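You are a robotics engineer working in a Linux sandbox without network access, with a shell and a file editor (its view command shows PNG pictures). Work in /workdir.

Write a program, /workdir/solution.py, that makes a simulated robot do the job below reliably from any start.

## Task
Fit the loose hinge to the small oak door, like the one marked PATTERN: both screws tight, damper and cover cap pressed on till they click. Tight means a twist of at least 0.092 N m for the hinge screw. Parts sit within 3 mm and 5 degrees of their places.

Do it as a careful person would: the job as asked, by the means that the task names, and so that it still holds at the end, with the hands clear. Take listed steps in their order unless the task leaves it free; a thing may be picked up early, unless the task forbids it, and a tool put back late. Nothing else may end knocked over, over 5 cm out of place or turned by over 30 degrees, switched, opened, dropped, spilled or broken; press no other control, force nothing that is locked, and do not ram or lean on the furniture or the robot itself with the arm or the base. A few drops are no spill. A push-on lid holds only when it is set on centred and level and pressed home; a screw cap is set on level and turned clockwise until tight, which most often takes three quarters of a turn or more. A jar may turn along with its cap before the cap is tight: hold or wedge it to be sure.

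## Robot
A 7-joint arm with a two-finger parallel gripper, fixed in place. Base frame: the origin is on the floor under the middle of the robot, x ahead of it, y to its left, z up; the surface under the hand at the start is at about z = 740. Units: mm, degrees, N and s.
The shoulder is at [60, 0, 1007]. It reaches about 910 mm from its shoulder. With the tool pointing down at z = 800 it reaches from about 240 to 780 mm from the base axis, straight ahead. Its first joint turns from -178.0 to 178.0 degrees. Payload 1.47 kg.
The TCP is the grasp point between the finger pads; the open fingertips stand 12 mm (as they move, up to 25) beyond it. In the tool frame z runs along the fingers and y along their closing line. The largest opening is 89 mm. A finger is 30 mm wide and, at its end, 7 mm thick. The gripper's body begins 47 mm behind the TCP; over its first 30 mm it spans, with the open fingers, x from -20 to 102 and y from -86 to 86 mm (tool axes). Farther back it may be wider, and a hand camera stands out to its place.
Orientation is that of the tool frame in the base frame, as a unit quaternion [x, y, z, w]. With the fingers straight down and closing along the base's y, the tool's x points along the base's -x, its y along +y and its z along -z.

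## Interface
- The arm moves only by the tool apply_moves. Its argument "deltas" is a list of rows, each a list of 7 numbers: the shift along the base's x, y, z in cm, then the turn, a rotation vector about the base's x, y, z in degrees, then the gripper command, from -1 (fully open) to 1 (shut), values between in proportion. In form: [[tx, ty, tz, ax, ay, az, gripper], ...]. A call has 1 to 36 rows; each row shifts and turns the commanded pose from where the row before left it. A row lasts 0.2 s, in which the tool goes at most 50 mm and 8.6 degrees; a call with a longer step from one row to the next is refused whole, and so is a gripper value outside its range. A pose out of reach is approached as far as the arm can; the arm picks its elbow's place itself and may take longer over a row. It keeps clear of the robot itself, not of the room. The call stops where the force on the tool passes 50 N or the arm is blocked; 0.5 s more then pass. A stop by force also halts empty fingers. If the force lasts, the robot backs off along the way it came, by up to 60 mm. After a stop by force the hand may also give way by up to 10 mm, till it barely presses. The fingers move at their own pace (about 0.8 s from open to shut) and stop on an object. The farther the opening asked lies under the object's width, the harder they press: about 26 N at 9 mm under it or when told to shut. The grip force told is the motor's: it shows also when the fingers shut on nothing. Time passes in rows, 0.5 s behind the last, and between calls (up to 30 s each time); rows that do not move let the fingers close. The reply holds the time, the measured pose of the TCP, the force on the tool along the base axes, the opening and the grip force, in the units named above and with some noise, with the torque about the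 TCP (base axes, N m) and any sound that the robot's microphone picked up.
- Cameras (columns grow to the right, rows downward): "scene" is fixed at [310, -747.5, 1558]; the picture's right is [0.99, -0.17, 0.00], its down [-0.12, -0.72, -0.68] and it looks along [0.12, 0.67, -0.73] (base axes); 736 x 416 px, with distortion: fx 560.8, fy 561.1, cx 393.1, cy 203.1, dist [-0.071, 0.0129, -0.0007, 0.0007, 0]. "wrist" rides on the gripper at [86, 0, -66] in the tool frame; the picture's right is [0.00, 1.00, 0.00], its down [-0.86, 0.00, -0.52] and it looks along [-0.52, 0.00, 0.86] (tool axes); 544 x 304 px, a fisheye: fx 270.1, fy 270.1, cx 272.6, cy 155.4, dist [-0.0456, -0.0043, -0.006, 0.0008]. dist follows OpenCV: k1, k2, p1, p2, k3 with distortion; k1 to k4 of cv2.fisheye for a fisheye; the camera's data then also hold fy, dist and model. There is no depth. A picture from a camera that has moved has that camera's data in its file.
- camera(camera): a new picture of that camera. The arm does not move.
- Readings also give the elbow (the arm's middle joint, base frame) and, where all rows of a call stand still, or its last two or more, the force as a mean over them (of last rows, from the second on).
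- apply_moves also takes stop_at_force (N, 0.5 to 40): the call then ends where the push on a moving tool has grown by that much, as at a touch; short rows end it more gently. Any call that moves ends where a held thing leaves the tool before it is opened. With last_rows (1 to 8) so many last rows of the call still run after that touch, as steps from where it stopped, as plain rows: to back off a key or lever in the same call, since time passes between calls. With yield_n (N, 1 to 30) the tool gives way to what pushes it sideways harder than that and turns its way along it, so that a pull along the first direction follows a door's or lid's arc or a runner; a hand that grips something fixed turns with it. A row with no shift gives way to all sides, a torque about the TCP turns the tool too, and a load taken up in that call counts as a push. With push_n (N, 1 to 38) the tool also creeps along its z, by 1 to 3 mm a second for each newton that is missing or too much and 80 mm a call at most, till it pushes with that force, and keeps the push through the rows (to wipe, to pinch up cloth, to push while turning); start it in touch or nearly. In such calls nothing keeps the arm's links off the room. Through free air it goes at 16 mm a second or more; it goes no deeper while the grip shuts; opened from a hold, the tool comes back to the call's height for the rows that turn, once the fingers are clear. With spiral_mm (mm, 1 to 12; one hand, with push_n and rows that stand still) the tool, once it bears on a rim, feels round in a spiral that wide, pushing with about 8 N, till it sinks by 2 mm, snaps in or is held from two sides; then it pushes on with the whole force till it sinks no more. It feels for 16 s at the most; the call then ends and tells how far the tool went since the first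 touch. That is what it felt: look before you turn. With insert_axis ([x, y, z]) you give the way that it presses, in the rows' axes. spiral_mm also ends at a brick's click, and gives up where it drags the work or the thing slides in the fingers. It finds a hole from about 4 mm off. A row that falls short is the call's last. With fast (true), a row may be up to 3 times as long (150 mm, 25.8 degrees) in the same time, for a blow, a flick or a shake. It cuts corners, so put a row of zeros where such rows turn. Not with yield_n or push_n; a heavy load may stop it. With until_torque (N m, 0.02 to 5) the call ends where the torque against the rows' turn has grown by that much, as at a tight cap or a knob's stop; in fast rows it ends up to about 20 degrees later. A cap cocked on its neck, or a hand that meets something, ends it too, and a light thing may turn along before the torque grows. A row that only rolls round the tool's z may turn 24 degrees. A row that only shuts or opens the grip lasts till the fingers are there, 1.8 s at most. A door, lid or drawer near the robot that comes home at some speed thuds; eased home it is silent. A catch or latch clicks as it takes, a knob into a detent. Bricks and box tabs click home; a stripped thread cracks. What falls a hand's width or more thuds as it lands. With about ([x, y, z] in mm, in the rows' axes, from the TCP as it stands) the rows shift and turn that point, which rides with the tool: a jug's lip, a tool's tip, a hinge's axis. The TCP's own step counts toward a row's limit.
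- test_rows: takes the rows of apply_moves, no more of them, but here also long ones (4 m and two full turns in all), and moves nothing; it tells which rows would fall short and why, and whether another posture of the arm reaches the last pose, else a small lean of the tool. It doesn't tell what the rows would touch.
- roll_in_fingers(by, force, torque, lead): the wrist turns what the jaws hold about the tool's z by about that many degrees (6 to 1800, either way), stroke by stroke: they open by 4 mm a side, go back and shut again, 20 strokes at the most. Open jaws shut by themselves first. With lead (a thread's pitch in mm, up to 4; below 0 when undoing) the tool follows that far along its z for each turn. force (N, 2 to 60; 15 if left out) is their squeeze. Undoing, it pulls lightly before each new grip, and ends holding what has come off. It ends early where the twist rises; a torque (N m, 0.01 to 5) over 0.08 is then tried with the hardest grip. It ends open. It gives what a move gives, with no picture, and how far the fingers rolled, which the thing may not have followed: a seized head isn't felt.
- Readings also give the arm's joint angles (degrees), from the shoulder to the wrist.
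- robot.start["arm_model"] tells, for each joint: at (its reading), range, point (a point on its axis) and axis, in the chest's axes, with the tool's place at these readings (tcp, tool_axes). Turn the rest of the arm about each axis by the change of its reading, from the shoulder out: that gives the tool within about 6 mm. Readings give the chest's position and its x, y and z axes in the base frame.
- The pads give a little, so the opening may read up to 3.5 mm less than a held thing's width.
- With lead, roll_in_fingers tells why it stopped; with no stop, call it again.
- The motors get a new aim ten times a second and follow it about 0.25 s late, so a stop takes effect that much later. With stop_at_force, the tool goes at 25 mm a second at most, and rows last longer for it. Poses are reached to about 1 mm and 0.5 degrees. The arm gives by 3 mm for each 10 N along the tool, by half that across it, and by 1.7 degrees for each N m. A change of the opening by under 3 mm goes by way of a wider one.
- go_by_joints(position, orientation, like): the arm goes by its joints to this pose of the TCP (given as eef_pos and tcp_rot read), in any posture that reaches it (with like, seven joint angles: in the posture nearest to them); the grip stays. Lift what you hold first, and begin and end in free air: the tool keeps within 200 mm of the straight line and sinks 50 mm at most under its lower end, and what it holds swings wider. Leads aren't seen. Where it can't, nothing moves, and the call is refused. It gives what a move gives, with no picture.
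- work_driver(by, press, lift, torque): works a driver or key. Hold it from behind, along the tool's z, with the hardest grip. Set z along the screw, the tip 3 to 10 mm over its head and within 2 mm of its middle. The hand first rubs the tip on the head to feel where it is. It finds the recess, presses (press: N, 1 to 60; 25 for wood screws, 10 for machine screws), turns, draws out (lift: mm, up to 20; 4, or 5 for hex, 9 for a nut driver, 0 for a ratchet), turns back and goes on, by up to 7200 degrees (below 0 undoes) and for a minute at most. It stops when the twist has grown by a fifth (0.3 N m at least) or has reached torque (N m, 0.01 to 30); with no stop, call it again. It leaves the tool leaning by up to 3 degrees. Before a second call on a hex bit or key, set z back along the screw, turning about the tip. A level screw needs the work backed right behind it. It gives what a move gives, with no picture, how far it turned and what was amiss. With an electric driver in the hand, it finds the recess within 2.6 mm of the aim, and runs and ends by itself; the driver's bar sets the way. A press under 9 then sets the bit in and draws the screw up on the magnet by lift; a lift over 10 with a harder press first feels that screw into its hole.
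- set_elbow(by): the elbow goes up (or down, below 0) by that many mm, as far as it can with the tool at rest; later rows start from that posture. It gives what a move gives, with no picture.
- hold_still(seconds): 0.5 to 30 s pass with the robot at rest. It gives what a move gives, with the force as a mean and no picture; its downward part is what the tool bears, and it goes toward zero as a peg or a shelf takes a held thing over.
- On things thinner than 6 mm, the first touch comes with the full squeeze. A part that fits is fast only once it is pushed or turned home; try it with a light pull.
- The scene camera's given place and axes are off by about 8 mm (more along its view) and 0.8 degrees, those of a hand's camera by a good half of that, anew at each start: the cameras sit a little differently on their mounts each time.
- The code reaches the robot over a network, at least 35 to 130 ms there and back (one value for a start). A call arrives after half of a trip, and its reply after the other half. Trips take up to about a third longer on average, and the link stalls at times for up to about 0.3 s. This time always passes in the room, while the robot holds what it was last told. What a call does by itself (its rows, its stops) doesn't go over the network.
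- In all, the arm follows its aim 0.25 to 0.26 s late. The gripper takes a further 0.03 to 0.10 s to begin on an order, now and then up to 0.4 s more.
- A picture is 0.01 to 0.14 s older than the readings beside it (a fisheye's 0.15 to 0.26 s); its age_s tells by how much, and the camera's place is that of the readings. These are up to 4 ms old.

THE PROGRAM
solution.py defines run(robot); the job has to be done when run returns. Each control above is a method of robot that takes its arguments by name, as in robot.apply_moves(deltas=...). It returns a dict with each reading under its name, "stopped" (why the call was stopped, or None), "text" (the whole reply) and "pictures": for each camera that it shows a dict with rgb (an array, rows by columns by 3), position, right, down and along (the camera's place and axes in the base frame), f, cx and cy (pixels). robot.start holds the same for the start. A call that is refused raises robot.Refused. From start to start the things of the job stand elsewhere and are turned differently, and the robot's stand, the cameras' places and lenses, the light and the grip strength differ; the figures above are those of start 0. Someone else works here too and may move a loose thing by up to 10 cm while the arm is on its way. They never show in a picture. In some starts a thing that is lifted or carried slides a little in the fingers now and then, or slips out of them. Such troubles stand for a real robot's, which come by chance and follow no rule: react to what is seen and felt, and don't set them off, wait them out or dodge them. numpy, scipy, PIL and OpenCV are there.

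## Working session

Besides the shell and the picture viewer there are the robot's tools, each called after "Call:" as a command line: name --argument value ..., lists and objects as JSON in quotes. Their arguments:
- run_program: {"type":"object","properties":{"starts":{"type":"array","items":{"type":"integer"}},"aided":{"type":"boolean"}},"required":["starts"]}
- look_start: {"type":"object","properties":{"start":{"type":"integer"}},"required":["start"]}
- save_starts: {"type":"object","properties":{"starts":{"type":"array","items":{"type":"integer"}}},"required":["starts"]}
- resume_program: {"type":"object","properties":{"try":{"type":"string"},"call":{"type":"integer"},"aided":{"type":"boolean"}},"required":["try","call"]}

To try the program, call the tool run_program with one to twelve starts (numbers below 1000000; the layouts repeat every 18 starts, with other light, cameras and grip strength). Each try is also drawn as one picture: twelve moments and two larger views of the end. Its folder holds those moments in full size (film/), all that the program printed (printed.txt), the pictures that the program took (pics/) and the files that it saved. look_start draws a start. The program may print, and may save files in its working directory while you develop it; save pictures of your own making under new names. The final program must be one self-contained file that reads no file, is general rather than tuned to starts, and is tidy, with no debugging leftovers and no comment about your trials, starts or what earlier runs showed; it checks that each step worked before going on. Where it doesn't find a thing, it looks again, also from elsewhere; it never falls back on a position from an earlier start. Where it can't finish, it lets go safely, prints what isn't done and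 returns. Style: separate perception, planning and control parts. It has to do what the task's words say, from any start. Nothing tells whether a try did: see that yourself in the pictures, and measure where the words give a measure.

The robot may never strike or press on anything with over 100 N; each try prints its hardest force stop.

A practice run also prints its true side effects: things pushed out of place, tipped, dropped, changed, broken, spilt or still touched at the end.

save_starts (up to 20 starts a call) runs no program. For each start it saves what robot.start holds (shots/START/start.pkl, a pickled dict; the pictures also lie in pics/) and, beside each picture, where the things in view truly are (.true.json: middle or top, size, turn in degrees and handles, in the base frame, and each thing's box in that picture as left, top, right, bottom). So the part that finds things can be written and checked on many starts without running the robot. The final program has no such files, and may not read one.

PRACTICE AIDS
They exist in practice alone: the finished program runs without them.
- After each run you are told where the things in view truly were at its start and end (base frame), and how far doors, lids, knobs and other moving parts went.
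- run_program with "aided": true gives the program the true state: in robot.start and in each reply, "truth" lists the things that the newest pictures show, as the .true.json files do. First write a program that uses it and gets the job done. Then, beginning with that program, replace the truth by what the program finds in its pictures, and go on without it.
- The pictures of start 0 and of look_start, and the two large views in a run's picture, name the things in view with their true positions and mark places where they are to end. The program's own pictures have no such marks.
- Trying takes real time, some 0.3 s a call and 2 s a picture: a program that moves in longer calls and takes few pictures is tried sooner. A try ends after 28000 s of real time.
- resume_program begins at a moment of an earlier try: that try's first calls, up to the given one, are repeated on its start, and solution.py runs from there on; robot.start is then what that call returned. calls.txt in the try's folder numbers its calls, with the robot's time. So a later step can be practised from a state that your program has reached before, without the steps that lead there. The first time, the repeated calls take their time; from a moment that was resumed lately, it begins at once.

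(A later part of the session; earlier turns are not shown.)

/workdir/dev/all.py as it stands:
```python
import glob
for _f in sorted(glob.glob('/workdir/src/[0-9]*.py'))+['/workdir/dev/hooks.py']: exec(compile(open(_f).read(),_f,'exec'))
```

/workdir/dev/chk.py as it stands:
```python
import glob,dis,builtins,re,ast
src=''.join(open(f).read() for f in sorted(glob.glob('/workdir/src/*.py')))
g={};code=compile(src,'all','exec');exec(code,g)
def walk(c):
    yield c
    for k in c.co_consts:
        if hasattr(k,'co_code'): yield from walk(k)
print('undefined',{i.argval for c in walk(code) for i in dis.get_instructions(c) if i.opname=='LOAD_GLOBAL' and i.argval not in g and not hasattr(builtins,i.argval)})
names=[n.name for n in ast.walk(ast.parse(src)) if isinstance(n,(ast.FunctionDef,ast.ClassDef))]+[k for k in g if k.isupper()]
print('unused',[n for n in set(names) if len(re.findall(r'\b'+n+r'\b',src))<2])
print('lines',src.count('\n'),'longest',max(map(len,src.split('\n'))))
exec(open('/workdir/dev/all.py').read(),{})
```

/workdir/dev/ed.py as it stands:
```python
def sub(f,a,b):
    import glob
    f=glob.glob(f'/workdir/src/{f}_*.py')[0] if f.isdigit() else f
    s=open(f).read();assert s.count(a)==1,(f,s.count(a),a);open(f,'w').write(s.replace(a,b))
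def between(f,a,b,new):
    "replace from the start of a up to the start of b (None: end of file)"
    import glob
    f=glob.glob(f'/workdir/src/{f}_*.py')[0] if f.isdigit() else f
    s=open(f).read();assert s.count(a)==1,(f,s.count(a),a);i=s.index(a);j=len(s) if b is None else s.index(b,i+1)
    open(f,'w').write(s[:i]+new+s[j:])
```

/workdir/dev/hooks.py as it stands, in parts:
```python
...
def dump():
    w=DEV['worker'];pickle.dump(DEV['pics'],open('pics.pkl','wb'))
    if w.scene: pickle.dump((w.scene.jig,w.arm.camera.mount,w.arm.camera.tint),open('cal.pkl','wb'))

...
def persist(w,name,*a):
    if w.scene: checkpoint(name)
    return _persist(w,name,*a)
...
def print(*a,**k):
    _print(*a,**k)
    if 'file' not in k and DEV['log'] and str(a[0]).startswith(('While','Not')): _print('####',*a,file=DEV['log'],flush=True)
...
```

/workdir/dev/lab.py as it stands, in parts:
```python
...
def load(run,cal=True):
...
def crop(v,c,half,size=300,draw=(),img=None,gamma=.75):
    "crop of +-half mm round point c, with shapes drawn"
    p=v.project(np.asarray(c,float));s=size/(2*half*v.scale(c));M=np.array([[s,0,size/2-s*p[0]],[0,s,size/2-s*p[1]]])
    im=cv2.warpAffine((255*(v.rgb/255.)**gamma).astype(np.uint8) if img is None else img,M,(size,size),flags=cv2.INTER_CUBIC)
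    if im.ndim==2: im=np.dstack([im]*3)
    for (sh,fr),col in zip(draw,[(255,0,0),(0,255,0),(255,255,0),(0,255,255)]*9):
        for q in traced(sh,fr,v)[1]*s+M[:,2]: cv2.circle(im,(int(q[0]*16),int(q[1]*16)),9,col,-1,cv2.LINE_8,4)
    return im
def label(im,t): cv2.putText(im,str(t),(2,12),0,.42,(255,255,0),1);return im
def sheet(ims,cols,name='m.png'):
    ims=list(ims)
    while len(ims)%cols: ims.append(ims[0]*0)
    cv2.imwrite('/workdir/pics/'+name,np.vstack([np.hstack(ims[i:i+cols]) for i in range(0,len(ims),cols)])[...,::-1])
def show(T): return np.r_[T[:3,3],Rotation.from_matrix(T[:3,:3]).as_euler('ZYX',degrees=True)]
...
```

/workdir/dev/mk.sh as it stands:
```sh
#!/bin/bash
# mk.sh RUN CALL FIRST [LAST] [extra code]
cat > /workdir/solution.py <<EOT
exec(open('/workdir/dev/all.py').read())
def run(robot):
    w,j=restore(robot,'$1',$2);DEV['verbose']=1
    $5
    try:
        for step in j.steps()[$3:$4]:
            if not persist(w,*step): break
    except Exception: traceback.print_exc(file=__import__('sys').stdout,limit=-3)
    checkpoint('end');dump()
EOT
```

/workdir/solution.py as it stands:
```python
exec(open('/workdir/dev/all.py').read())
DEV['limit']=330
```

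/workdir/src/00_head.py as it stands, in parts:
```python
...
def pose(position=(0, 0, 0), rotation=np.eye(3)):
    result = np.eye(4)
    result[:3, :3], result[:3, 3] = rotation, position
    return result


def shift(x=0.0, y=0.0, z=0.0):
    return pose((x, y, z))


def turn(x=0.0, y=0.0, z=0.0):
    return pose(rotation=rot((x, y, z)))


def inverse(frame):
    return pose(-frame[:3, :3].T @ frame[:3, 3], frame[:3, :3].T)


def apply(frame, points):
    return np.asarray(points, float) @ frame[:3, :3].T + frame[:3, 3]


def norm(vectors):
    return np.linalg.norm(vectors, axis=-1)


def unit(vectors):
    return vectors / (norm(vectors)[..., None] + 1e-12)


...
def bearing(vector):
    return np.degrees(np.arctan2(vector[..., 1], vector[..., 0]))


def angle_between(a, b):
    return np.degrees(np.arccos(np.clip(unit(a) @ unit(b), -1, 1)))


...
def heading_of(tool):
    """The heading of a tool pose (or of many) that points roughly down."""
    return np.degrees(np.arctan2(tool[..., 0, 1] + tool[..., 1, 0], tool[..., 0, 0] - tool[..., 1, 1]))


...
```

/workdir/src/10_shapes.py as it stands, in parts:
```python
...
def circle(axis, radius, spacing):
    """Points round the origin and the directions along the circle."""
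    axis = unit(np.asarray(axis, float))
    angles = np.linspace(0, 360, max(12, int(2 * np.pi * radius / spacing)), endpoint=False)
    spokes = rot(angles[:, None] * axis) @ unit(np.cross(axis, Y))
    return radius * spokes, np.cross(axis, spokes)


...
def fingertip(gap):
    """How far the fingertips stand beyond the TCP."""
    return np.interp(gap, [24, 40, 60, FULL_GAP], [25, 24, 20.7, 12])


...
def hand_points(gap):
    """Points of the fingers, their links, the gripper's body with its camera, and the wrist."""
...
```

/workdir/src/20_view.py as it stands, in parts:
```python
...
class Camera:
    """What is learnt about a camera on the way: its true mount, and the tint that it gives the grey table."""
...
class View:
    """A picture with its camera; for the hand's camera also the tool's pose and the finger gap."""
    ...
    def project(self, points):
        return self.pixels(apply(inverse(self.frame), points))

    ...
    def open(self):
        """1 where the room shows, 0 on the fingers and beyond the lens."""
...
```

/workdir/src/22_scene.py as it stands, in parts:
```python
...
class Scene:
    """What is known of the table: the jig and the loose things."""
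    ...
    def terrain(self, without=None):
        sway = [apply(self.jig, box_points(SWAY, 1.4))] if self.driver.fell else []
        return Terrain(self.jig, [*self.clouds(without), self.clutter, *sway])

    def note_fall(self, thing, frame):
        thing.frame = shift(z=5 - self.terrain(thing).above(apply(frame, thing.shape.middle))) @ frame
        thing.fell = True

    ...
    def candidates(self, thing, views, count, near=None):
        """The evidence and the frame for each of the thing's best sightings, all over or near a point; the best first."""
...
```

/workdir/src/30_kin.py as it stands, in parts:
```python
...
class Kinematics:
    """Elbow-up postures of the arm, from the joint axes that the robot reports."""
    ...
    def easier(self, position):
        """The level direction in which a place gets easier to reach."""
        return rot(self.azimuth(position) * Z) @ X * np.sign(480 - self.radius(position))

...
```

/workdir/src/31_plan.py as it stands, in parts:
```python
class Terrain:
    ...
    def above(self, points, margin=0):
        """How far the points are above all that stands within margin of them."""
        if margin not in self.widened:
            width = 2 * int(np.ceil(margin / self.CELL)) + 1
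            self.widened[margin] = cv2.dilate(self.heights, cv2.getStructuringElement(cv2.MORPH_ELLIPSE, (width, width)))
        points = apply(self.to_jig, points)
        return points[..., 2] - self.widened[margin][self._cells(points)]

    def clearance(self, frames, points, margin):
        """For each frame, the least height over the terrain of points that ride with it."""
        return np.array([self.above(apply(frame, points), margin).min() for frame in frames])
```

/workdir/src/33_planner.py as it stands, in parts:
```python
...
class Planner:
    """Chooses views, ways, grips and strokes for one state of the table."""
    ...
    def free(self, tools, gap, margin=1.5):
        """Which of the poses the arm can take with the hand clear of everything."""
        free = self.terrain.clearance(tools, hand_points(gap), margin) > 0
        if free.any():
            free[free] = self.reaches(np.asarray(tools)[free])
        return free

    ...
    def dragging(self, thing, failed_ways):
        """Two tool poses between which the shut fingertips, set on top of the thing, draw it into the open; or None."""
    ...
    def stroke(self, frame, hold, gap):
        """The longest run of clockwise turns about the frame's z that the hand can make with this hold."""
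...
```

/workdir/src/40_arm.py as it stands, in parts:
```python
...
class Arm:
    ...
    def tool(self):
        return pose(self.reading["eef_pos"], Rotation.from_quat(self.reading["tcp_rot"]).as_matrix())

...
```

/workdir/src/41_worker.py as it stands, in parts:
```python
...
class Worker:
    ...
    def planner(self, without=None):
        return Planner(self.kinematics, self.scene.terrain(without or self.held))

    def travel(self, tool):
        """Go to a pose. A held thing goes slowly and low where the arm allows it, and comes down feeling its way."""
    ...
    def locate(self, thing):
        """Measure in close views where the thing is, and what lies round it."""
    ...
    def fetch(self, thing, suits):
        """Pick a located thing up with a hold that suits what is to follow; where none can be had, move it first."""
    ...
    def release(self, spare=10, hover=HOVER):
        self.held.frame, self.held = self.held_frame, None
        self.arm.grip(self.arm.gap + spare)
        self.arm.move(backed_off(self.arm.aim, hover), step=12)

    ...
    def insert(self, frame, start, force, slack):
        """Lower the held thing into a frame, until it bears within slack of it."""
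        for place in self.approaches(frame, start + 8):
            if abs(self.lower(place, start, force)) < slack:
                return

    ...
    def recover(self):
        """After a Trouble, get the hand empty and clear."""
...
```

```bash
cd /workdir; awk '{printf "%s:%s:%s ",$1,$2,substr($4,1,1)}' runs/068_start161/calls.txt | cut -c2600-4200; dev/mk.sh 069_start161 94 1 1 "DEV['limit']=300;DEV['t0']=time.time();DEV['call']=121;w.arm.aim=w.arm.tool;w.arm.opening=8;s=w.scene.screws[0];s.frame=w.scene.jig@shift(-42,-10,20);persist(w,'fetch',lambda:(w.locate(s),w.fetch(s,lambda h:True)),3)"
```

```text
2:344.9:a 233:345.6:a 234:345.7:c 235:349.5:g 236:350.3:a 237:350.4:c 238:353.9:a 239:354.9:a 240:357.3:g 241:358.1:a 242:358.2:c 243:359.1:a 244:361.3:g 245:362.1:a 246:362.9:a 247:363.0:c 248:365.0:g 249:365.8:a 250:365.9:c 251:370.0:g 252:370.8:a 253:370.9:c 254:371.8:a 255:373.9:g 256:374.9:a 257:375.7:a 258:375.8:c 259:377.8:g 260:378.6:a 261:378.7:c 262:382.3:a 263:383.3:a 264:385.7:g 265:386.5:a 266:386.6:c 267:388.8:g 268:389.6:a 269:389.7:c 270:391.7:g 271:392.5:a 272:392.6:c 273:396.8:g 274:397.6:a 275:397.7:c 276:398.6:a 277:400.7:g 278:401.5:a 279:402.3:a 280:402.4:c 281:404.4:g 282:405.3:a 283:405.4:c 284:409.2:a 285:410.2:a 286:412.6:g 287:413.4:a 288:413.4:c 289:415.7:g 290:416.5:a 291:416.6:c 292:418.6:g 293:419.4:a 294:419.5:c 295:423.6:g 296:424.4:a 297:424.4:c 298:425.3:a 299:427.5:g 300:428.3:a 301:429.1:a 302:429.1:c 303:431.2:g 304:432.0:a 305:432.1:c 306:435.7:a 307:436.8:a 308:439.1:g 309:439.9:a 310:440.0:c 311:442.2:g 312:443.0:a 313:443.1:c 314:445.1:g 315:446.0:a 316:446.3:c 317:450.5:g 318:451.3:a 319:451.4:c 320:452.3:a 321:454.4:g 322:455.4:a 323:456.2:a 324:456.3:c 325:458.3:g 326:459.1:a 327:459.2:c 328:462.8:a 329:463.9:a 330:466.3:g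 331:467.1:a 332:467.2:c 333:469.4:g 334:470.2:a 335:470.3:c 336:472.4:g 337:473.2:a 338:473.3:c 339:477.4:g 340:478.2:a 341:478.4:c 342:479.2:a 343:481.6:g 344:483.1:a 345:484.7:a 346:484.8:c 347:486.8:g 348:487.6:a 349:487.7:c 350:491.4:a 351:492.4:a 352:494.8:g 353:495.6:a 354:495.7:c 355:496.5:a 356:498.8:g 357:499.6:a 358:500.4:a 359:500.4:c 360:502.5:g 361:503.3:a 362:503.4:c 363:506.8:g 364:507.6:a 365:507
```

Call:
resume_program --try "068_start161" --call 121 --aided true

```text
start 161: the program ran to its end; ended at 246 s after 48 calls; force stops 0; side effects: flap screw1 is still touched; picture: runs/070_start161/film.png
truly, at the start (base frame, mm): loose cup hinge middle [794.0, 131.0, 751.0], turned 122.0 degrees; hinge screw middle [435.0, -378.0, 748.0], turned -118.0 degrees; hinge screw middle [462.0, -380.0, 748.0], turned 162.0 degrees; clip-on damper middle [465.0, 101.0, 750.0], turned -150.0 degrees; hinge cover cap middle [509.0, 207.0, 746.0], turned -30.0 degrees; orange cross screwdriver middle [589.0, -305.0, 833.0], turned 0.0 degrees; yellow plug middle [562.0, -391.0, 746.0], turned -176.0 degrees; red plug middle [563.0, -450.0, 746.0], turned -135.0 degrees
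truly, at the end (base frame, mm): loose cup hinge middle [518.0, -175.0, 776.0], turned -90.0 degrees; hinge screw middle [553.0, -229.0, 786.0], turned 68.0 degrees; hinge screw middle [462.0, -380.0, 748.0], turned 162.0 degrees; clip-on damper middle [465.0, 101.0, 750.0], turned -150.0 degrees; hinge cover cap middle [509.0, 207.0, 746.0], turned -30.0 degrees; orange cross screwdriver middle [589.0, -305.0, 833.0], turned 0.0 degrees; yellow plug middle [562.0, -391.0, 746.0], turned -176.0 degrees; red plug middle [563.0, -450.0, 746.0], turned -135.0 degrees; red link lead middle [505.0, -562.0, 743.0]
[121] == fetch clock 188.4 real 0
[133] examine screw at [-42. -10.  13.] none true [ -1.9 -53.8  33.9] yaw 69 tilt 79
[145] cands screw 1.96 [ -2. -54.  34.] 1.39 [ -93. -206.    8.] 0.63 [-54. 354.   4.] 0.56 [-49. 357.   4.]
[159] examine screw at [ -2. -54.  34.] 1.82 [-163.   80.    0.] mid [ -2.  -53.9  34.3] true [ -1.9 -53.8  33.9] yaw 69 tilt 79
[159] grip screw (array([-18.6,  -0. ,  15.3, 180. ,  20. ,  -0. ]), 9, 12, 60)
[165] shows screw True 0.50 mid [ -2.  -53.9  34.3] true [ -1.9 -53.8  33.9] yaw 69 tilt 79
[169] == end clock 245.9 real 40
```

```bash
cd /workdir; ls runs/068_start161/pics | grep png | sed -n '28,75p' | tr '\n' ' '; cat runs/068_start161/pics/030_wrist.json; cat src/20_view.py | sed -n 1,90p
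```

```text
119_wrist.png 123_wrist.png 126_wrist.png 129_wrist.png 134_wrist.png 146_wrist.png 150_wrist.png 153_wrist.png 157_wrist.png 160_wrist.png 163_wrist.png 166_wrist.png 170_wrist.png 173_wrist.png 176_wrist.png 180_wrist.png 183_wrist.png 186_wrist.png 192_wrist.png 197_wrist.png 203_wrist.png 206_wrist.png 209_wrist.png 212_wrist.png 216_wrist.png 219_wrist.png 222_wrist.png 225_wrist.png 229_wrist.png 232_wrist.png 235_wrist.png 239_wrist.png 244_wrist.png 247_wrist.png 260_wrist.png 266_wrist.png 269_wrist.png 274_wrist.png 280_wrist.png 283_wrist.png 286_wrist.png 291_wrist.png 294_wrist.png 300_wrist.png 303_wrist.png 306_wrist.png 309_wrist.png 314_wrist.png # ======================================================================================================================
# Perception
# ======================================================================================================================

def blur(image, sigma):
    return cv2.GaussianBlur(image, (0, 0), sigma)


def pick(image, pixels):
    """The image's values at pixel positions; zero outside of it."""
    flat = pixels.reshape(-1, 2).astype(np.float32)
    rows = np.pad(flat, ((0, 1024 - len(flat) % 1024), (0, 0))).reshape(-1, 1024, 2)
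    values = cv2.remap(image, rows, None, cv2.INTER_LINEAR).reshape(-1, *image.shape[2:])
    return values[:len(flat)].reshape(pixels.shape[:-1] + image.shape[2:])


def doubled(directions):
    """Unit directions in a picture with their angle doubled, which makes opposite ones alike."""
    return np.stack([directions[..., 0] ** 2 - directions[..., 1] ** 2, 2 * directions.prod(-1)], -1)


class Camera:
    """What is learnt about a camera on the way: its true mount, and the tint that it gives the grey table."""

    def __init__(self):
        self.mount, self.tint = CAMERA_MOUNT, np.zeros(3, np.float32)


class View:
    """A picture with its camera; for the hand's camera also the tool's pose and the finger gap."""

    def __init__(self, picture, camera, tcp=None, gap=None):
        self.rgb, self.camera, self.gap, self.softened = picture["rgb"], camera, gap, {}
        self.focal, self.centre = np.array([picture["f"], picture["fy"]]), np.array([picture["cx"], picture["cy"]])
        self.distortion, self.fisheye = np.array(picture["dist"]), picture["model"] == "fisheye"
        axes = rot(rotvec(np.array([picture["right"], picture["down"], picture["along"]]).T))
        self.tool = pose(picture["position"], axes) @ inverse(CAMERA_MOUNT)
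        if tcp is not None:
            self.tool[:3, 3] = tcp

    @property
    def frame(self):
        return self.tool @ self.camera.mount

    @property
    def eye(self):
        return self.frame[:3, 3]

    def pixels(self, points):
        """Where points given in the camera's own frame show."""
        k, sideways = self.distortion, points[..., :2]
        radius = np.hypot(points[..., :1], points[..., 1:2]) + 1e-9
        angle = np.minimum(np.arctan2(radius, points[..., 2:]), 1.3)
        if self.fisheye:
            ideal = sideways * (angle / radius * np.polyval([*k[::-1], 1], angle ** 2))
        else:
            flat, square = sideways * np.tan(angle) / radius, np.tan(angle) ** 2
            ideal = flat * (np.polyval([k[4], k[1], k[0], 1], square) + 2 * flat @ k[[3, 2], None]) + square * k[[3, 2]]
        return ideal * self.focal + self.centre

    def project(self, points):
        return self.pixels(apply(inverse(self.frame), points))

    def rays(self, pixels):
        """The directions in which the hand's camera sees these pixels."""
        flat = cv2.fisheye.undistortPoints(((pixels - self.centre) / self.focal)[None], np.eye(3), self.distortion)[0]
        return np.c_[flat, np.ones(len(flat))] @ self.frame[:3, :3].T

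    def sample(self, image, points):
        return pick(image, self.project(points))

    def scale(self, point):
        """Pixels per mm at a point."""
        return self.focal[0] / norm(point - self.eye)

    @cached_property
    def open(self):
        """1 where the room shows, 0 on the fingers and beyond the lens."""
        mask = np.full(self.rgb.shape[:2], not self.fisheye, np.uint8)
        if self.fisheye:
            cv2.circle(mask, np.rint(self.centre).astype(int), int(0.99 * self.focal[0]), 1, -1)
            for box in finger_boxes(self.gap):
                corners = self.pixels(apply(inverse(self.camera.mount), box_points(box, 15)))
                cv2.fillConvexPoly(mask, cv2.convexHull(np.rint(corners).astype(np.int32)), 0)
        return cv2.erode(mask, np.ones((3, 3)), borderValue=0).astype(np.float32)

    @cached_property
    def colours(self):
        """Logarithmic brightness, yellowness and redness."""
        red, green, blue = np.log(blur(self.rgb.astype(np.float32), 0.6) + 12).transpose(2, 0, 1)cat: runs/068_start161/pics/030_wrist.json: No such file or directory
```

```bash
cd /workdir; cat > t.py <<'E'
exec(open('dev/lab.py').read())
import json
from PIL import Image
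jig,mount,tint=pickle.load(open('runs/069_start161/cal.pkl','rb'))
cam=Camera();cam.mount=mount;cam.tint=tint
ims=[];V={}
for f in sorted(glob.glob('runs/068_start161/pics/*_wrist.png')):
    n=int(f.split('/')[-1].split('_')[0])
    if not 130<n<300: continue
    p=json.load(open(f[:-3]+'json'));p['rgb']=np.array(Image.open(f).convert('RGB'))
    v=View(p,cam,None,89);V[n]=v
    c=apply(jig,(-20,-35,25));px=v.project(c)
    aim=apply(inverse(jig)@v.frame,(0,0,1))-apply(inverse(jig),v.eye);e=apply(inverse(jig),v.eye)
    print(n,(e-aim*(e[2]-25)/aim[2]).round(),e.round())
    if 30<px[0]<510 and 10<px[1]<290 and norm(v.eye-c)<330: ims.append(label(crop(v,c,55,260),n))
sheet(ims,6)
E
python3 t.py
```

```text
134 [-104. -206.   25.] [ -42. -212.  127.]
146 [-38. -10.  25.] [  3.  99. 183.]
150 [-44.   2.  25.] [ 65. -38. 183.]
153 [-37.  -1.  25.] [-35.  -0. 217.]
157 [-4. 19. 25.] [125.  50. 209.]
160 [ 3. 32. 25.] [ 26. -63. 160.]
163 [ 5. 22. 25.] [  6.  23. 248.]
166 [ 8. 34. 25.] [ -36. -120.  245.]
170 [ 4. 11. 25.] [ 50. 164. 245.]
173 [-6. 25. 25.] [149. -20. 244.]
176 [ 4. 21. 25.] [  7.  23. 292.]
180 [10. 20. 25.] [-14. 113. 156.]
183 [14. 31. 25.] [-77.   6. 157.]
186 [ 3. 27. 25.] [ 52.  39. 177.]
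192 [  1. -16.  25.] [ -33. -106.  156.]
197 [ -9. -22.  25.] [ 80. -57. 156.]
203 [  0. -23.  25.] [  0. -24. 183.]
206 [15. 86. 25.] [  46. -102.  284.]
209 [ 4. 65. 25.] [192.  95. 283.]
212 [18. 69. 25.] [ 21.  70. 340.]
216 [-223. -143.   25.] [-220. -144.  309.]
219 [-223.  118.   25.] [-220.  116.  310.]
222 [-221.  353.   25.] [-220.  356.  309.]
225 [-10. 372.  25.] [-11. 375. 310.]
229 [188. 344.  25.] [189. 345. 310.]
232 [188.  85.  25.] [189.  86. 310.]
235 [  60. -142.   25.] [  62. -145.  310.]
239 [-46. -23.  25.] [ -91. -131.  187.]
244 [-40. -21.  25.] [ 70. -66. 186.]
247 [-45. -19.  25.] [-43. -18. 226.]
260 [-40. -37.  25.] [ 67. -84. 186.]
266 [-49. -28.  25.] [-97.  39. 136.]
269 [-47. -32.  25.] [-46. -32. 226.]
274 [-32.   9.  25.] [ -72. -100.  183.]
280 [-44.   1.  25.] [ 64. -38. 183.]
283 [-37.  -1.  25.] [-35.   0. 217.]
286 [-46. -23.  25.] [ -90. -131.  186.]
291 [-39. -21.  25.] [ 71. -66. 187.]
294 [-44. -19.  25.] [-43. -18. 226.]
```

View /workdir/pics/m.png

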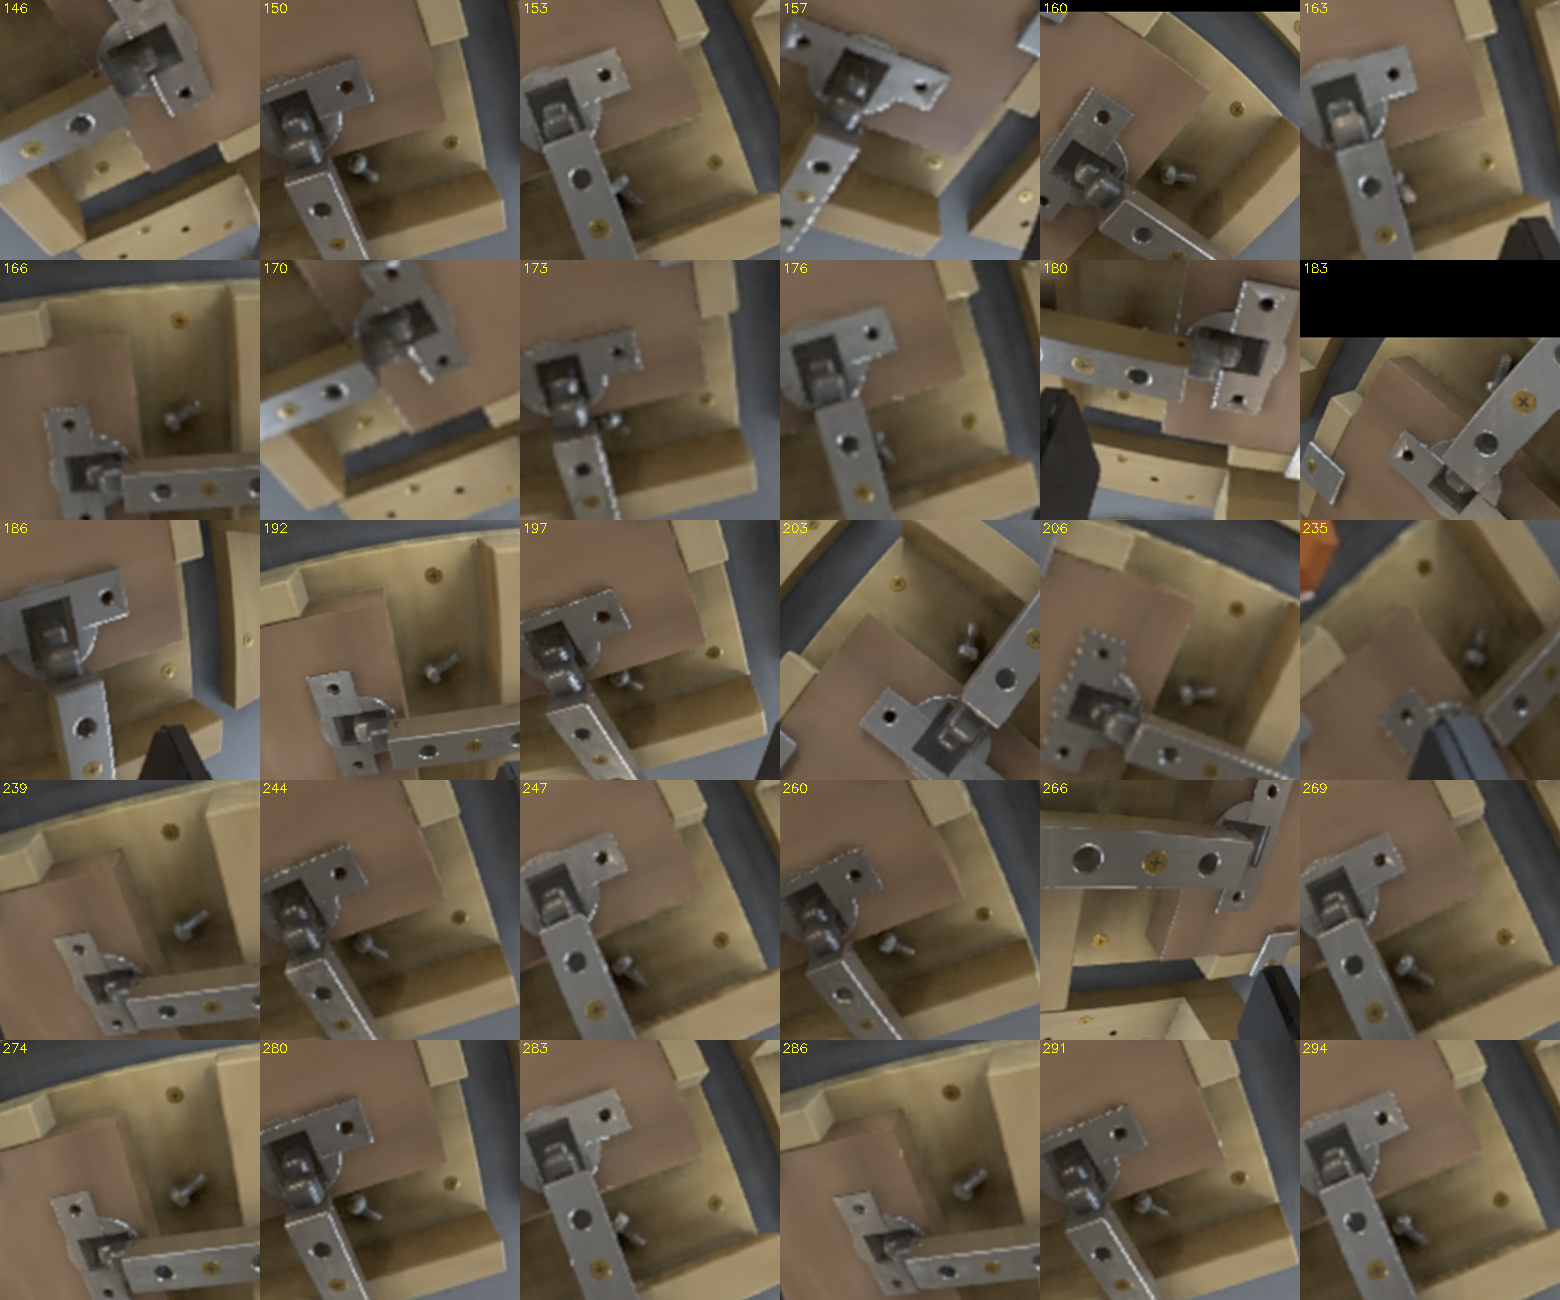

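```bash
cd /workdir; cat > t.py <<'E'
exec(open('dev/lab.py').read())
import json
from PIL import Image
st=pickle.load(open('runs/069_start161/state_94.pkl','rb'));jig=st['jig']
cam=Camera();vars(cam).update(st['cam'])
k=Kinematics.__new__(Kinematics);vars(k).update(st['kin'])
S=Scene(jig)
for t,f in zip(S.parts+[S.driver],st['frames']): t.frame=f
def view(n):
    f='runs/068_start161/pics/%03d_wrist.png'%n
    p=json.load(open(f[:-3]+'json'));p['rgb']=np.array(Image.open(f).convert('RGB'));return View(p,cam,None,89)
s=S.screws[1]
for ns in ((239,244,247),(286,291,294)):
    c=S.candidates(s,[view(n) for n in ns],3,apply(jig,(-42,-18,15)));s.frame=c[0][1];print(c[0][0],show(inverse(jig)@s.frame),apply(inverse(jig),s.middle))
    P=Planner(k,S.terrain(s));t=time.time();d=P.dragging(s,[]);print(time.time()-t)
    for T in d: print(show(inverse(jig)@T@turn(x=180)),apply(inverse(jig)@T,fingertip(0)*Z))
    print(P.dragging(s,[(d[1]-d[0])[:3,3]]))
pickle.dump(s.frame,open('/tmp/s161.pkl','wb'))
E
python3 t.py; grep -h "drag screw" -A14 runs/0[56]*/log.txt | grep -v go_by | sed -E 's/ +/ /g; s/q \[.*\] //' | cut -c1-170 | head -70
```

```text
1.6266370977253743 [-36.11 -15.39  17.09  26.99  80.    -0.  ] [-41.99 -18.38  15.93]
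0.1925363540649414
[-35.14 -26.42  46.36  89.99   0.     0.  ] [-35.14 -26.42  21.36]
[-41.25 -55.79  46.36  89.99   0.     0.  ] [-41.25 -55.79  21.36]
None
1.609433165326463 [-36.32 -15.3   17.09  29.99  80.    -0.  ] [-42.03 -18.6   15.93]
0.1824781894683838
[-35.29 -26.44  46.36  89.99   0.     0.  ] [-35.29 -26.44  21.36]
[-41.4  -55.81  46.36  89.99   0.     0.  ] [-41.4  -55.81  21.36]
None
#### [179] drag screw (33, -180)
180 235.3 apply 3 [0.0, 0.0, 105.4, 0.0, 0.0, 0.0] -> [-38.1, -78.5, 220.8] hd -6 F [0.4, 0.1, 0.5] Mz 0.02 gap 89.0 
182 238.4 apply 4 [0.0, 0.0, -150.0, 0.0, 0.0, 0.0] -> [14.0, -90.6, 168.6] hd 62 F [-0.6, 0.2, 2.2] Mz 0.01 gap 89.1 ['stopped in row 4: the force on the tool passed its
#### While trying to set the first screw: the arm did not get there (stopped in row 4: the force on the tool passed its limit at 50 N (the readings are from after the sto
183 239.5 apply 3 [0.0, 0.0, 0.0, 0.0, 0.0, 0.0] -> [14.0, -90.2, 167.9] hd 63 F [0.16, 0.13, 0.17] Mz 0.03 gap 88.8 
184 240.5 apply 2 [0.0, 0.0, 15.0, 0.0, 0.0, 0.0] -> [14.4, -90.2, 183.1] hd 63 F [0.0, -1.3, 0.3] Mz -0.01 gap 88.8 
185 241.6 apply 1 [0.0, 0.0, 20.0, 0.0, 0.0, 0.0] -> [13.6, -89.8, 203.2] hd 63 F [0.1, -0.3, -0.3] Mz 0.01 gap 88.8 
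187 244.2 apply 2 [0.0, 0.0, -75.0, 0.0, 0.0, 0.0] -> [-18.4, 1.3, 127.8] hd 3 F [-0.2, 0.0, -0.5] Mz 0.01 gap 88.8 
188 245.0 apply 1 [0.0, 0.0, 0.0, 0.0, 0.0, 0.0] -> [-18.2, 1.4, 128.3] hd 3 F [0.16, -0.37, 0.24] Mz 0.0 gap 88.8 
191 247.8 apply 1 [0.0, 0.0, 0.0, 0.0, 0.0, 0.0] -> [-38.0, -95.7, 233.4] hd -79 F [0.12, 0.08, -0.01] Mz -0.03 gap 88.8 
194 250.7 apply 1 [0.0, 0.0, 0.0, 0.0, 0.0, 0.0] -> [-75.4, -2.6, 121.7] hd 3 F [0.14, 0.01, 0.04] Mz 0.02 gap 88.8 
--
#### [207] drag screw (30, -180)
208 267.5 apply 3 [0.0, 0.0, 102.0, 0.0, 0.0, 0.0] -> [-36.0, -80.1, 219.5] hd -6 F [-0.5, 0.4, -0.4] Mz -0.02 gap 88.8 
210 270.9 apply 4 [0.0, 0.0, -150.0, 0.0, 0.0, 0.0] -> [1.1, -87.2, 70.4] hd 75 F [0.6, 0.2, 2.5] Mz -0.02 gap 89.3 
211 273.0 apply 4 [0.0, 0.0, -24.0, 0.0, 0.0, 0.0] -> [2.3, -89.6, 46.5] hd 75 F [-0.8, 0.1, 0.4] Mz 0.01 gap 0.2 
212 277.9 apply 21 [-0.1, 0.2, -12.0, 0.1, -0.1, -0.0] {'stop_at_force': 4} -> [2.6, -88.8, 36.9] hd 75 F [0.0, -1.3, 0.9] Mz 0.01 gap 0.2 ['stopped in row 21: force r']
213 278.6 apply 1 [0.0, 0.0, -1.2, 0.0, -0.0, 0.0] -> [1.9, -89.7, 37.1] hd 75 F [0.2, 0.1, 2.5] Mz -0.02 gap 0.2 
214 281.2 apply 10 [-30.0, 0.0, 0.0, 0.0, 0.0, 0.0] {'stop_at_force': 10} -> [-27.4, -89.2, 35.2] hd 75 F [0.4, 0.0, -0.2] Mz 0.01 gap 0.2 
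215 282.1 apply 1 [0.0, 0.0, 32.0, 0.0, 0.0, 0.0] -> [-27.5, -88.3, 67.7] hd 75 F [0.4, -0.4, 0.6] Mz -0.01 gap 0.2 
216 283.2 apply 2 [0.0, 0.0, 75.0, 0.0, 0.0, 0.0] -> [-28.3, -89.5, 141.6] hd 75 F [0.1, -0.2, -0.8] Mz 0.01 gap 0.2 
218 285.2 apply 1 [0.0, 0.0, -23.4, 0.0, 0.0, 0.0] -> [-15.4, -47.8, 119.8] hd 75 F [-0.1, 0.4, 0.2] Mz -0.01 gap 0.2 
219 286.7 apply 1 [0.0, 0.0, 0.0, 0.0, 0.0, 0.0] -> [-16.0, -47.6, 119.1] hd 75 F [0.09, -0.02, 0.09] Mz 0.02 gap 88.5 
220 287.5 apply 1 [0.0, 0.0, 0.0, 0.0, 0.0, 0.0] -> [-16.0, -47.6, 119.1] hd 75 F [0.51, -0.03, 0.17] Mz 0.03 gap 88.5 
222 288.4 apply 1 [0.0, 0.0, 43.5, 0.0, 0.0, 0.0] -> [-17.2, -47.0, 160.9] hd 76 F [-1.0, 0.5, -0.2] Mz -0.01 gap 88.5 
--
#### [229] drag screw (30, -180)
230 299.0 apply 2 [0.0, 0.0, 77.2, 0.0, 0.0, 0.0] -> [-52.2, -78.8, 196.3] hd -7 F [-0.3, 0.1, 0.2] Mz 0.02 gap 88.5 
232 301.2 apply 3 [0.0, 0.0, -125.0, 0.0, 0.0, 0.0] -> [-5.8, -87.6, 70.5] hd -0 F [0.0, -0.3, 0.1] Mz 0.04 gap 88.5 
233 303.5 apply 4 [0.0, 0.0, -24.0, 0.0, 0.0, 0.0] -> [-6.2, -88.6, 45.8] hd -0 F [0.0, 0.6, 0.2] Mz -0.01 gap 0.0 
234 308.6 apply 21 [0.1, -0.1, -11.6, -0.0, -0.0, 0.1] {'stop_at_force': 4} -> [-5.9, -88.4, 37.4] hd 0 F [-1.0, 0.0, 0.5] Mz -0.01 gap 0.0 ['stopped in row 21: force r']
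235 309.4 apply 1 [0.0, 0.0, -1.2, -0.0, 0.0, -0.0] -> [-5.8, -88.6, 37.3] hd 0 F [0.0, -0.1, 2.0] Mz 0.04 gap 0.0 
236 311.9 apply 10 [-30.0, 0.0, 0.0, 0.0, 0.0, 0.0] {'stop_at_force': 10} -> [-34.7, -89.0, 35.7] hd 0 F [0.4, -0.7, -0.3] Mz -0.02 gap 0.0 
237 312.8 apply 1 [0.0, 0.0, 32.0, 0.0, 0.0, 0.0] -> [-35.9, -88.0, 69.1] hd 0 F [0.4, 0.4, 0.4] Mz 0.0 gap 0.0 
238 314.0 apply 2 [0.0, 0.0, 50.0, 0.0, 0.0, 0.0] -> [-36.1, -89.2, 118.8] hd 0 F [-0.8, 0.0, 0.4] Mz 0.0 gap 0.0 
240 316.8 apply 1 [0.0, 0.0, -10.2, 0.0, 0.0, 0.0] -> [-16.9, -23.1, 108.1] hd 2 F [-0.2, 0.5, 0.2] Mz -0.01 gap 0.0 
241 318.4 apply 1 [0.0, 0.0, 0.0, 0.0, 0.0, 0.0] -> [-16.9, -23.1, 108.0] hd 2 F [0.13, -0.03, -0.12] Mz 0.0 gap 88.9 
242 319.1 apply 1 [0.0, 0.0, 0.0, 0.0, 0.0, 0.0] -> [-16.9, -23.1, 108.0] hd 2 F [0.16, -0.03, -0.28] Mz 0.04 gap 88.9 
244 320.0 apply 1 [0.0, 0.0, 10.0, 0.0, 0.0, 0.0] -> [-17.3, -23.0, 117.5] hd 2 F [0.0, -0.2, -0.3] Mz -0.01 gap 88.9 
--
#### [253] drag screw (21, -180)
254 335.2 apply 1 [0.0, 0.0, 27.0, 0.0, 0.0, 0.0] -> [-60.5, -78.8, 144.9] hd -7 F [0.1, 0.4, 0.0] Mz -0.01 gap 88.9 
256 339.2 apply 2 [0.0, 0.0, -75.0, 0.0, 0.0, 0.0] -> [-3.8, -93.6, 70.1] hd 133 F [0.7, 0.2, 1.4] Mz 0.01 gap 88.9 
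257 341.4 apply 4 [0.0, 0.0, -24.0, 0.0, 0.0, 0.0] -> [-2.6, -93.3, 45.6] hd 133 F [1.1, 0.2, 0.6] Mz 0.0 gap 0.0 
258 346.4 apply 21 [-0.3, -0.2, -11.6, 0.1, 0.0, 0.1] {'stop_at_force': 4} -> [-3.0, -94.8, 36.0] hd 133 F [0.0, -0.4, 0.0] Mz -0.01 gap 0.0 ['stopped in row 21: force r'
259 347.1 apply 1 [0.0, 0.0, -1.2, 0.0, 0.0, -0.0] -> [-3.6, -94.6, 35.9] hd 133 F [0.3, -0.1, 3.0] Mz -0.02 gap 0.0 
260 349.7 apply 10 [-30.0, 0.0, 0.0, 0.0, 0.0, -0.0] {'stop_at_force': 10} -> [-32.9, -94.3, 35.8] hd 133 F [0.3, 0.7, 1.2] Mz 0.02 gap 0.0 
261 350.4 apply 1 [0.0, 0.0, 32.0, 0.0, 0.0, 0.0] -> [-33.9, -93.8, 67.1] hd 133 F [0.0, -0.3, -0.4] Mz 0.0 gap 0.0 
263 356.0 apply 1 [0.0, 0.0, 0.0, 0.0, 0.0, 0.0] -> [-19.1, -22.3, 108.5] hd 2 F [0.04, -0.07, 0.04] Mz -0.02 gap 88.8 
264 356.7 apply 1 [0.0, 0.0, 0.0, 0.0, 0.0, 0.0] -> [-19.1, -22.3, 108.5] hd 2 F [-0.01, -0.16, -0.08] Mz -0.02 gap 88.8 
266 357.6 apply 1 [0.0, 0.0, 10.0, 0.0, 0.0, 0.0] -> [-19.5, -22.7, 119.2] hd 2 F [-0.4, 0.2, -0.2] Mz -0.03 gap 88.8 
268 362.9 apply 2 [0.0, 0.0, -50.0, 0.0, 0.0, 0.0] -> [-37.4, -98.4, 68.5] hd 118 F [-0.3, 0.6, 0.3] Mz 0.01 gap 88.8 
--
#### [275] drag screw (0, -164)
276 373.0 apply 2 [0.0, 0.0, 47.3, 0.0, 0.0, 0.0] -> [-62.2, -80.5, 165.8] hd -6 F [-0.1, 0.5, 0.3] Mz 0.01 gap 88.8 
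278 375.9 apply 3 [0.0, 0.0, -100.0, 0.0, 0.0, 0.0] -> [-19.8, -84.4, 65.4] hd 0 F [0.8, 0.9, 0.4] Mz 0.02 gap 88.8 
279 378.1 apply 4 [0.0, 0.0, -24.0, 0.0, 0.0, 0.0] -> [-20.4, -84.1, 42.0] hd 0 F [-0.2, -0.4, 0.3] Mz -0.01 gap 0.0 
280 382.8 apply 21 [0.0, -0.5, -11.8, -0.1, -0.1, 0.0] {'stop_at_force': 4} -> [-19.9, -85.8, 32.7] hd 0 F [-0.1, 0.5, 2.1] Mz -0.01 gap 0.0 
281 383.6 apply 1 [0.0, 0.0, 1.1, 0.0, 0.0, 0.0] -> [-20.4, -85.8, 32.7] hd 0 F [0.3, -0.9, 2.7] Mz -0.01 gap 0.0 
282 386.1 apply 10 [-28.9, -8.1, 0.0, 0.0, 0.0, 0.0] {'stop_at_force': 10} -> [-50.2, -93.3, 31.1] hd 0 F [-0.1, 0.1, 0.8] Mz -0.04 gap 0.0 
283 386.9 apply 1 [0.0, 0.0, 32.0, 0.0, 0.0, 0.0] -> [-50.9, -93.0, 63.1] hd 0 F [0.4, -0.1, -0.5] Mz -0.02 gap 0.0 
284 388.0 apply 2 [0.0, 0.0, 75.0, 0.0, 0.0, 0.0] -> [-49.8, -93.0, 137.0] hd 0 F [-0.2, -0.3, 0.9] Mz -0.01 gap 0.0 
286 390.4 apply 1 [0.0, 0.0, -30.4, 0.0, 0.0, 0.0] -> [-20.6, -25.9, 106.8] hd 2 F [0.4, -0.1, 0.1] Mz -0.01 gap 0.0 
287 392.0 apply 1 [0.0, 0.0, 0.0, 0.0, 0.0, 0.0] -> [-20.7, -26.0, 106.6] hd 2 F [0.18, 0.01, 0.2] Mz -0.01 gap 88.9 
288 392.7 apply 1 [0.0, 0.0, 0.0, 0.0, 0.0, 0.0] -> [-20.7, -26.0, 106.7] hd 2 F [0.06, 0.04, -0.18] Mz 0.01 gap 88.9 
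290 393.6 apply 1 [0.0, 0.0, 10.0, 0.0, 0.0, 0.0] -> [-20.1, -25.4, 116.8] hd 2 F [-0.1, 0.0, 0.2] Mz -0.03 gap 88.9 
--
#### [299] drag screw (0, -180)
300 408.2 apply 1 [0.0, 0.0, 30.3, 0.0, 0.0, 0.0] -> [-64.5, -84.0, 148.5] hd -7 F [-0.2, 0.2, -0.3] Mz -0.02 gap 88.9 
302 410.9 apply 2 [0.0, 0.0, -75.0, 0.0, 0.0, 0.0] -> [-27.2, -91.1, 73.7] hd 0 F [0.7, 0.3, 0.6] Mz 0.02 gap 88.9 
```

```bash
cd /workdir; cat > t2.py <<'E'
import sys;sys.path.insert(0,'dev')
from ed import *
between('33','    def dragging(self','    def stroke(','''    def dragging(self, thing, failed_ways):
        """Two tool poses between which the shut fingertips, set on top of the thing, draw it into the open; or None.

        With each failure, another spot on the thing comes first, and the direction that failed falls back.
        """
        def crowding(way):
            depths = [-self.terrain.above(cloud + part * way, margin) for part in (0.3, 0.6, 1) for margin in (0, 12, 45)]
            return 4 * np.mean(np.array(depths[::3]) > 2) + np.mean(np.array(depths[1::3]) > 2) + np.mean(depths[2::3]) / 200

        cloud = apply(thing.frame, thing.shape.cloud())
        aims = np.roll(cloud.mean(0) + np.vstack([0 * Z, circle(Z, thing.shape.size / 2, 99)[0][::3]]), len(failed_ways), 0)
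        tops = [cloud[np.argmax(cloud[:, 2] - norm((cloud - aim)[:, :2]) / 2)] for aim in aims]
        ways = sorted(circle(Z, 30, 8)[0], key=lambda way: crowding(way) - way @ self.kinematics.easier(thing.middle) / 3000)
        failures = np.array([sum(angle_between(way, failed) < 25 for failed in failed_ways) for way in ways])
        ways = np.array(ways)[np.argsort(np.arange(len(ways)) + 3.5 * failures)]
        for choice, pokes, top in itertools.product(np.split(ways, (3, 8)), (FLAT_POKES, LEANING_POKES), tops):
            starts = pose(top) @ pokes
            starts = starts[self.free(shift(z=-1) @ starts, 0)]
            for way in choice:
                for start in sorted(starts, key=lambda tool: 600 * tool[2, 2] + apply(tool, fingertip(0) * Z) @ unit(way)):
                    if self.free([shift(z=HOVER) @ start, *between(start, pose(way) @ start, 8)], 0).all():
                        return start, pose(way) @ start
        return None

''')
E
python3 t2.py; python3 dev/chk.py
cat >> t.py <<'E'
F=[]
for i in range(7):
    t=time.time();d=P.dragging(s,F);F.append((d[1]-d[0])[:3,3]);T=d[0];print(i,show(inverse(jig)@T@turn(x=180))[3:],apply(inverse(jig)@T,fingertip(0)*Z),bearing(F[-1]),time.time()-t)
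E
python3 t.py | tail -7
cat > /tmp/drop_test.py <<'E'
DEV['limit']=LIMIT;DEV['t0']=time.time();DEV['verbose']=0
scr=list(w.scene.screws)
def get(s):
    w.locate(s);w.fetch(s,lambda h:True)
for x,y in SPOTS:
    s=scr[0]
    if not w.held and not persist(w,'get',lambda:get(s),3): break
    T=w.scene.jig@shift(x,y,60)@turn(z=-heading_of(w.hold))@w.hold
    pts=np.vstack([hand_points(20),apply(inverse(w.hold),s.shape.cloud(8))])
    T=shift(z=5-w.planner().terrain.clearance([T],pts,1.5)[0])@T
    try: w.travel(T);w.release()
    except Trouble as e: print('setup',e);w.recover();continue
    w.scene.note_fall(s,s.frame);c0=w.arm.reading['clock']
    ok=persist(w,'drop %d %d'%(x,y),lambda:get(s),4)
    print('RESULT',x,y,ok,round(w.arm.reading['clock']-c0))
    if not ok:
        scr.pop(0);w.recover()
        if not scr: break
E
dev/mk.sh 069_start161 94 1 1 "exec(open('/tmp/drop_test.py').read(),dict(globals(),w=w,j=j,LIMIT=900,SPOTS=[(-42,-22),(-42,24),(-35,-26),(-50,20),(-12,-26),(-12,28)]))"
```

```text
undefined set()
unused []
lines 1952 longest 130
0 [89.99  0.    0.  ] [-35.29 -26.44  21.36] -101.73913043486083 0.024496078491210938
1 [89.99  0.    0.  ] [-35.29 -26.44  21.36] -101.73913043486083 0.045436859130859375
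2 [89.99  0.    0.  ] [-34.4  -26.85  21.29] -101.73913043486083 0.4966466426849365
3 [89.99  0.    0.  ] [-34.67 -27.45  21.21] -101.73913043486083 1.0482635498046875
4 [89.99  0.    0.  ] [-34.67 -27.45  21.21] -101.73913043486083 1.0861070156097412
5 [89.99  0.    0.  ] [-35.29 -26.44  21.36] -101.73913043486083 1.1360540390014648
6 [89.99  0.    0.  ] [-35.29 -26.44  21.36] -101.73913043486083 1.1600985527038574
```

Call:
resume_program --try "069_start161" --call 94 --aided true

```text
start 161: the program ran to its end; ended at 1285 s after 844 calls; force stops 0; side effects: flap screw1 is still touched; picture: runs/071_start161/film.png
truly, at the start (base frame, mm): loose cup hinge middle [794.0, 131.0, 751.0], turned 122.0 degrees; hinge screw middle [435.0, -378.0, 748.0], turned -118.0 degrees; hinge screw middle [462.0, -380.0, 748.0], turned 162.0 degrees; clip-on damper middle [465.0, 101.0, 750.0], turned -150.0 degrees; hinge cover cap middle [509.0, 207.0, 746.0], turned -30.0 degrees; orange cross screwdriver middle [589.0, -305.0, 833.0], turned 0.0 degrees; yellow plug middle [562.0, -391.0, 746.0], turned -176.0 degrees; red plug middle [563.0, -450.0, 746.0], turned -135.0 degrees
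truly, at the end (base frame, mm): loose cup hinge middle [518.0, -175.0, 776.0], turned -90.0 degrees; hinge screw middle [413.0, -274.0, 756.0], turned 50.0 degrees; clip-on damper middle [465.0, 101.0, 750.0], turned -150.0 degrees; hinge cover cap middle [509.0, 207.0, 746.0], turned -30.0 degrees; yellow plug middle [562.0, -391.0, 746.0], turned -176.0 degrees; orange cross screwdriver middle [589.0, -305.0, 833.0], turned 0.0 degrees; red plug middle [563.0, -450.0, 746.0], turned -135.0 degrees; red link lead middle [505.0, -562.0, 743.0]; red plug middle [566.0, -674.0, 746.0], turned 143.0 degrees
RESULT -42 -22 True 147
While trying to drop -42 24: it slipped out of the fingers.
RESULT -42 24 True 427
While trying to drop -35 -26: the fingers did not get down to the screw.
RESULT -35 -26 True 217
While trying to drop -50 20: the screw cannot be gripped where it is.
While trying to drop -50 20: the screw cannot be gripped where it is.
While trying to drop -50 20: the screw cannot be gripped where it is.
While trying to drop -50 20: the screw cannot be gripped where it is.
RESULT -50 20 False 159
RESULT -12 -26 True 24
RESULT -12 28 True 60
```

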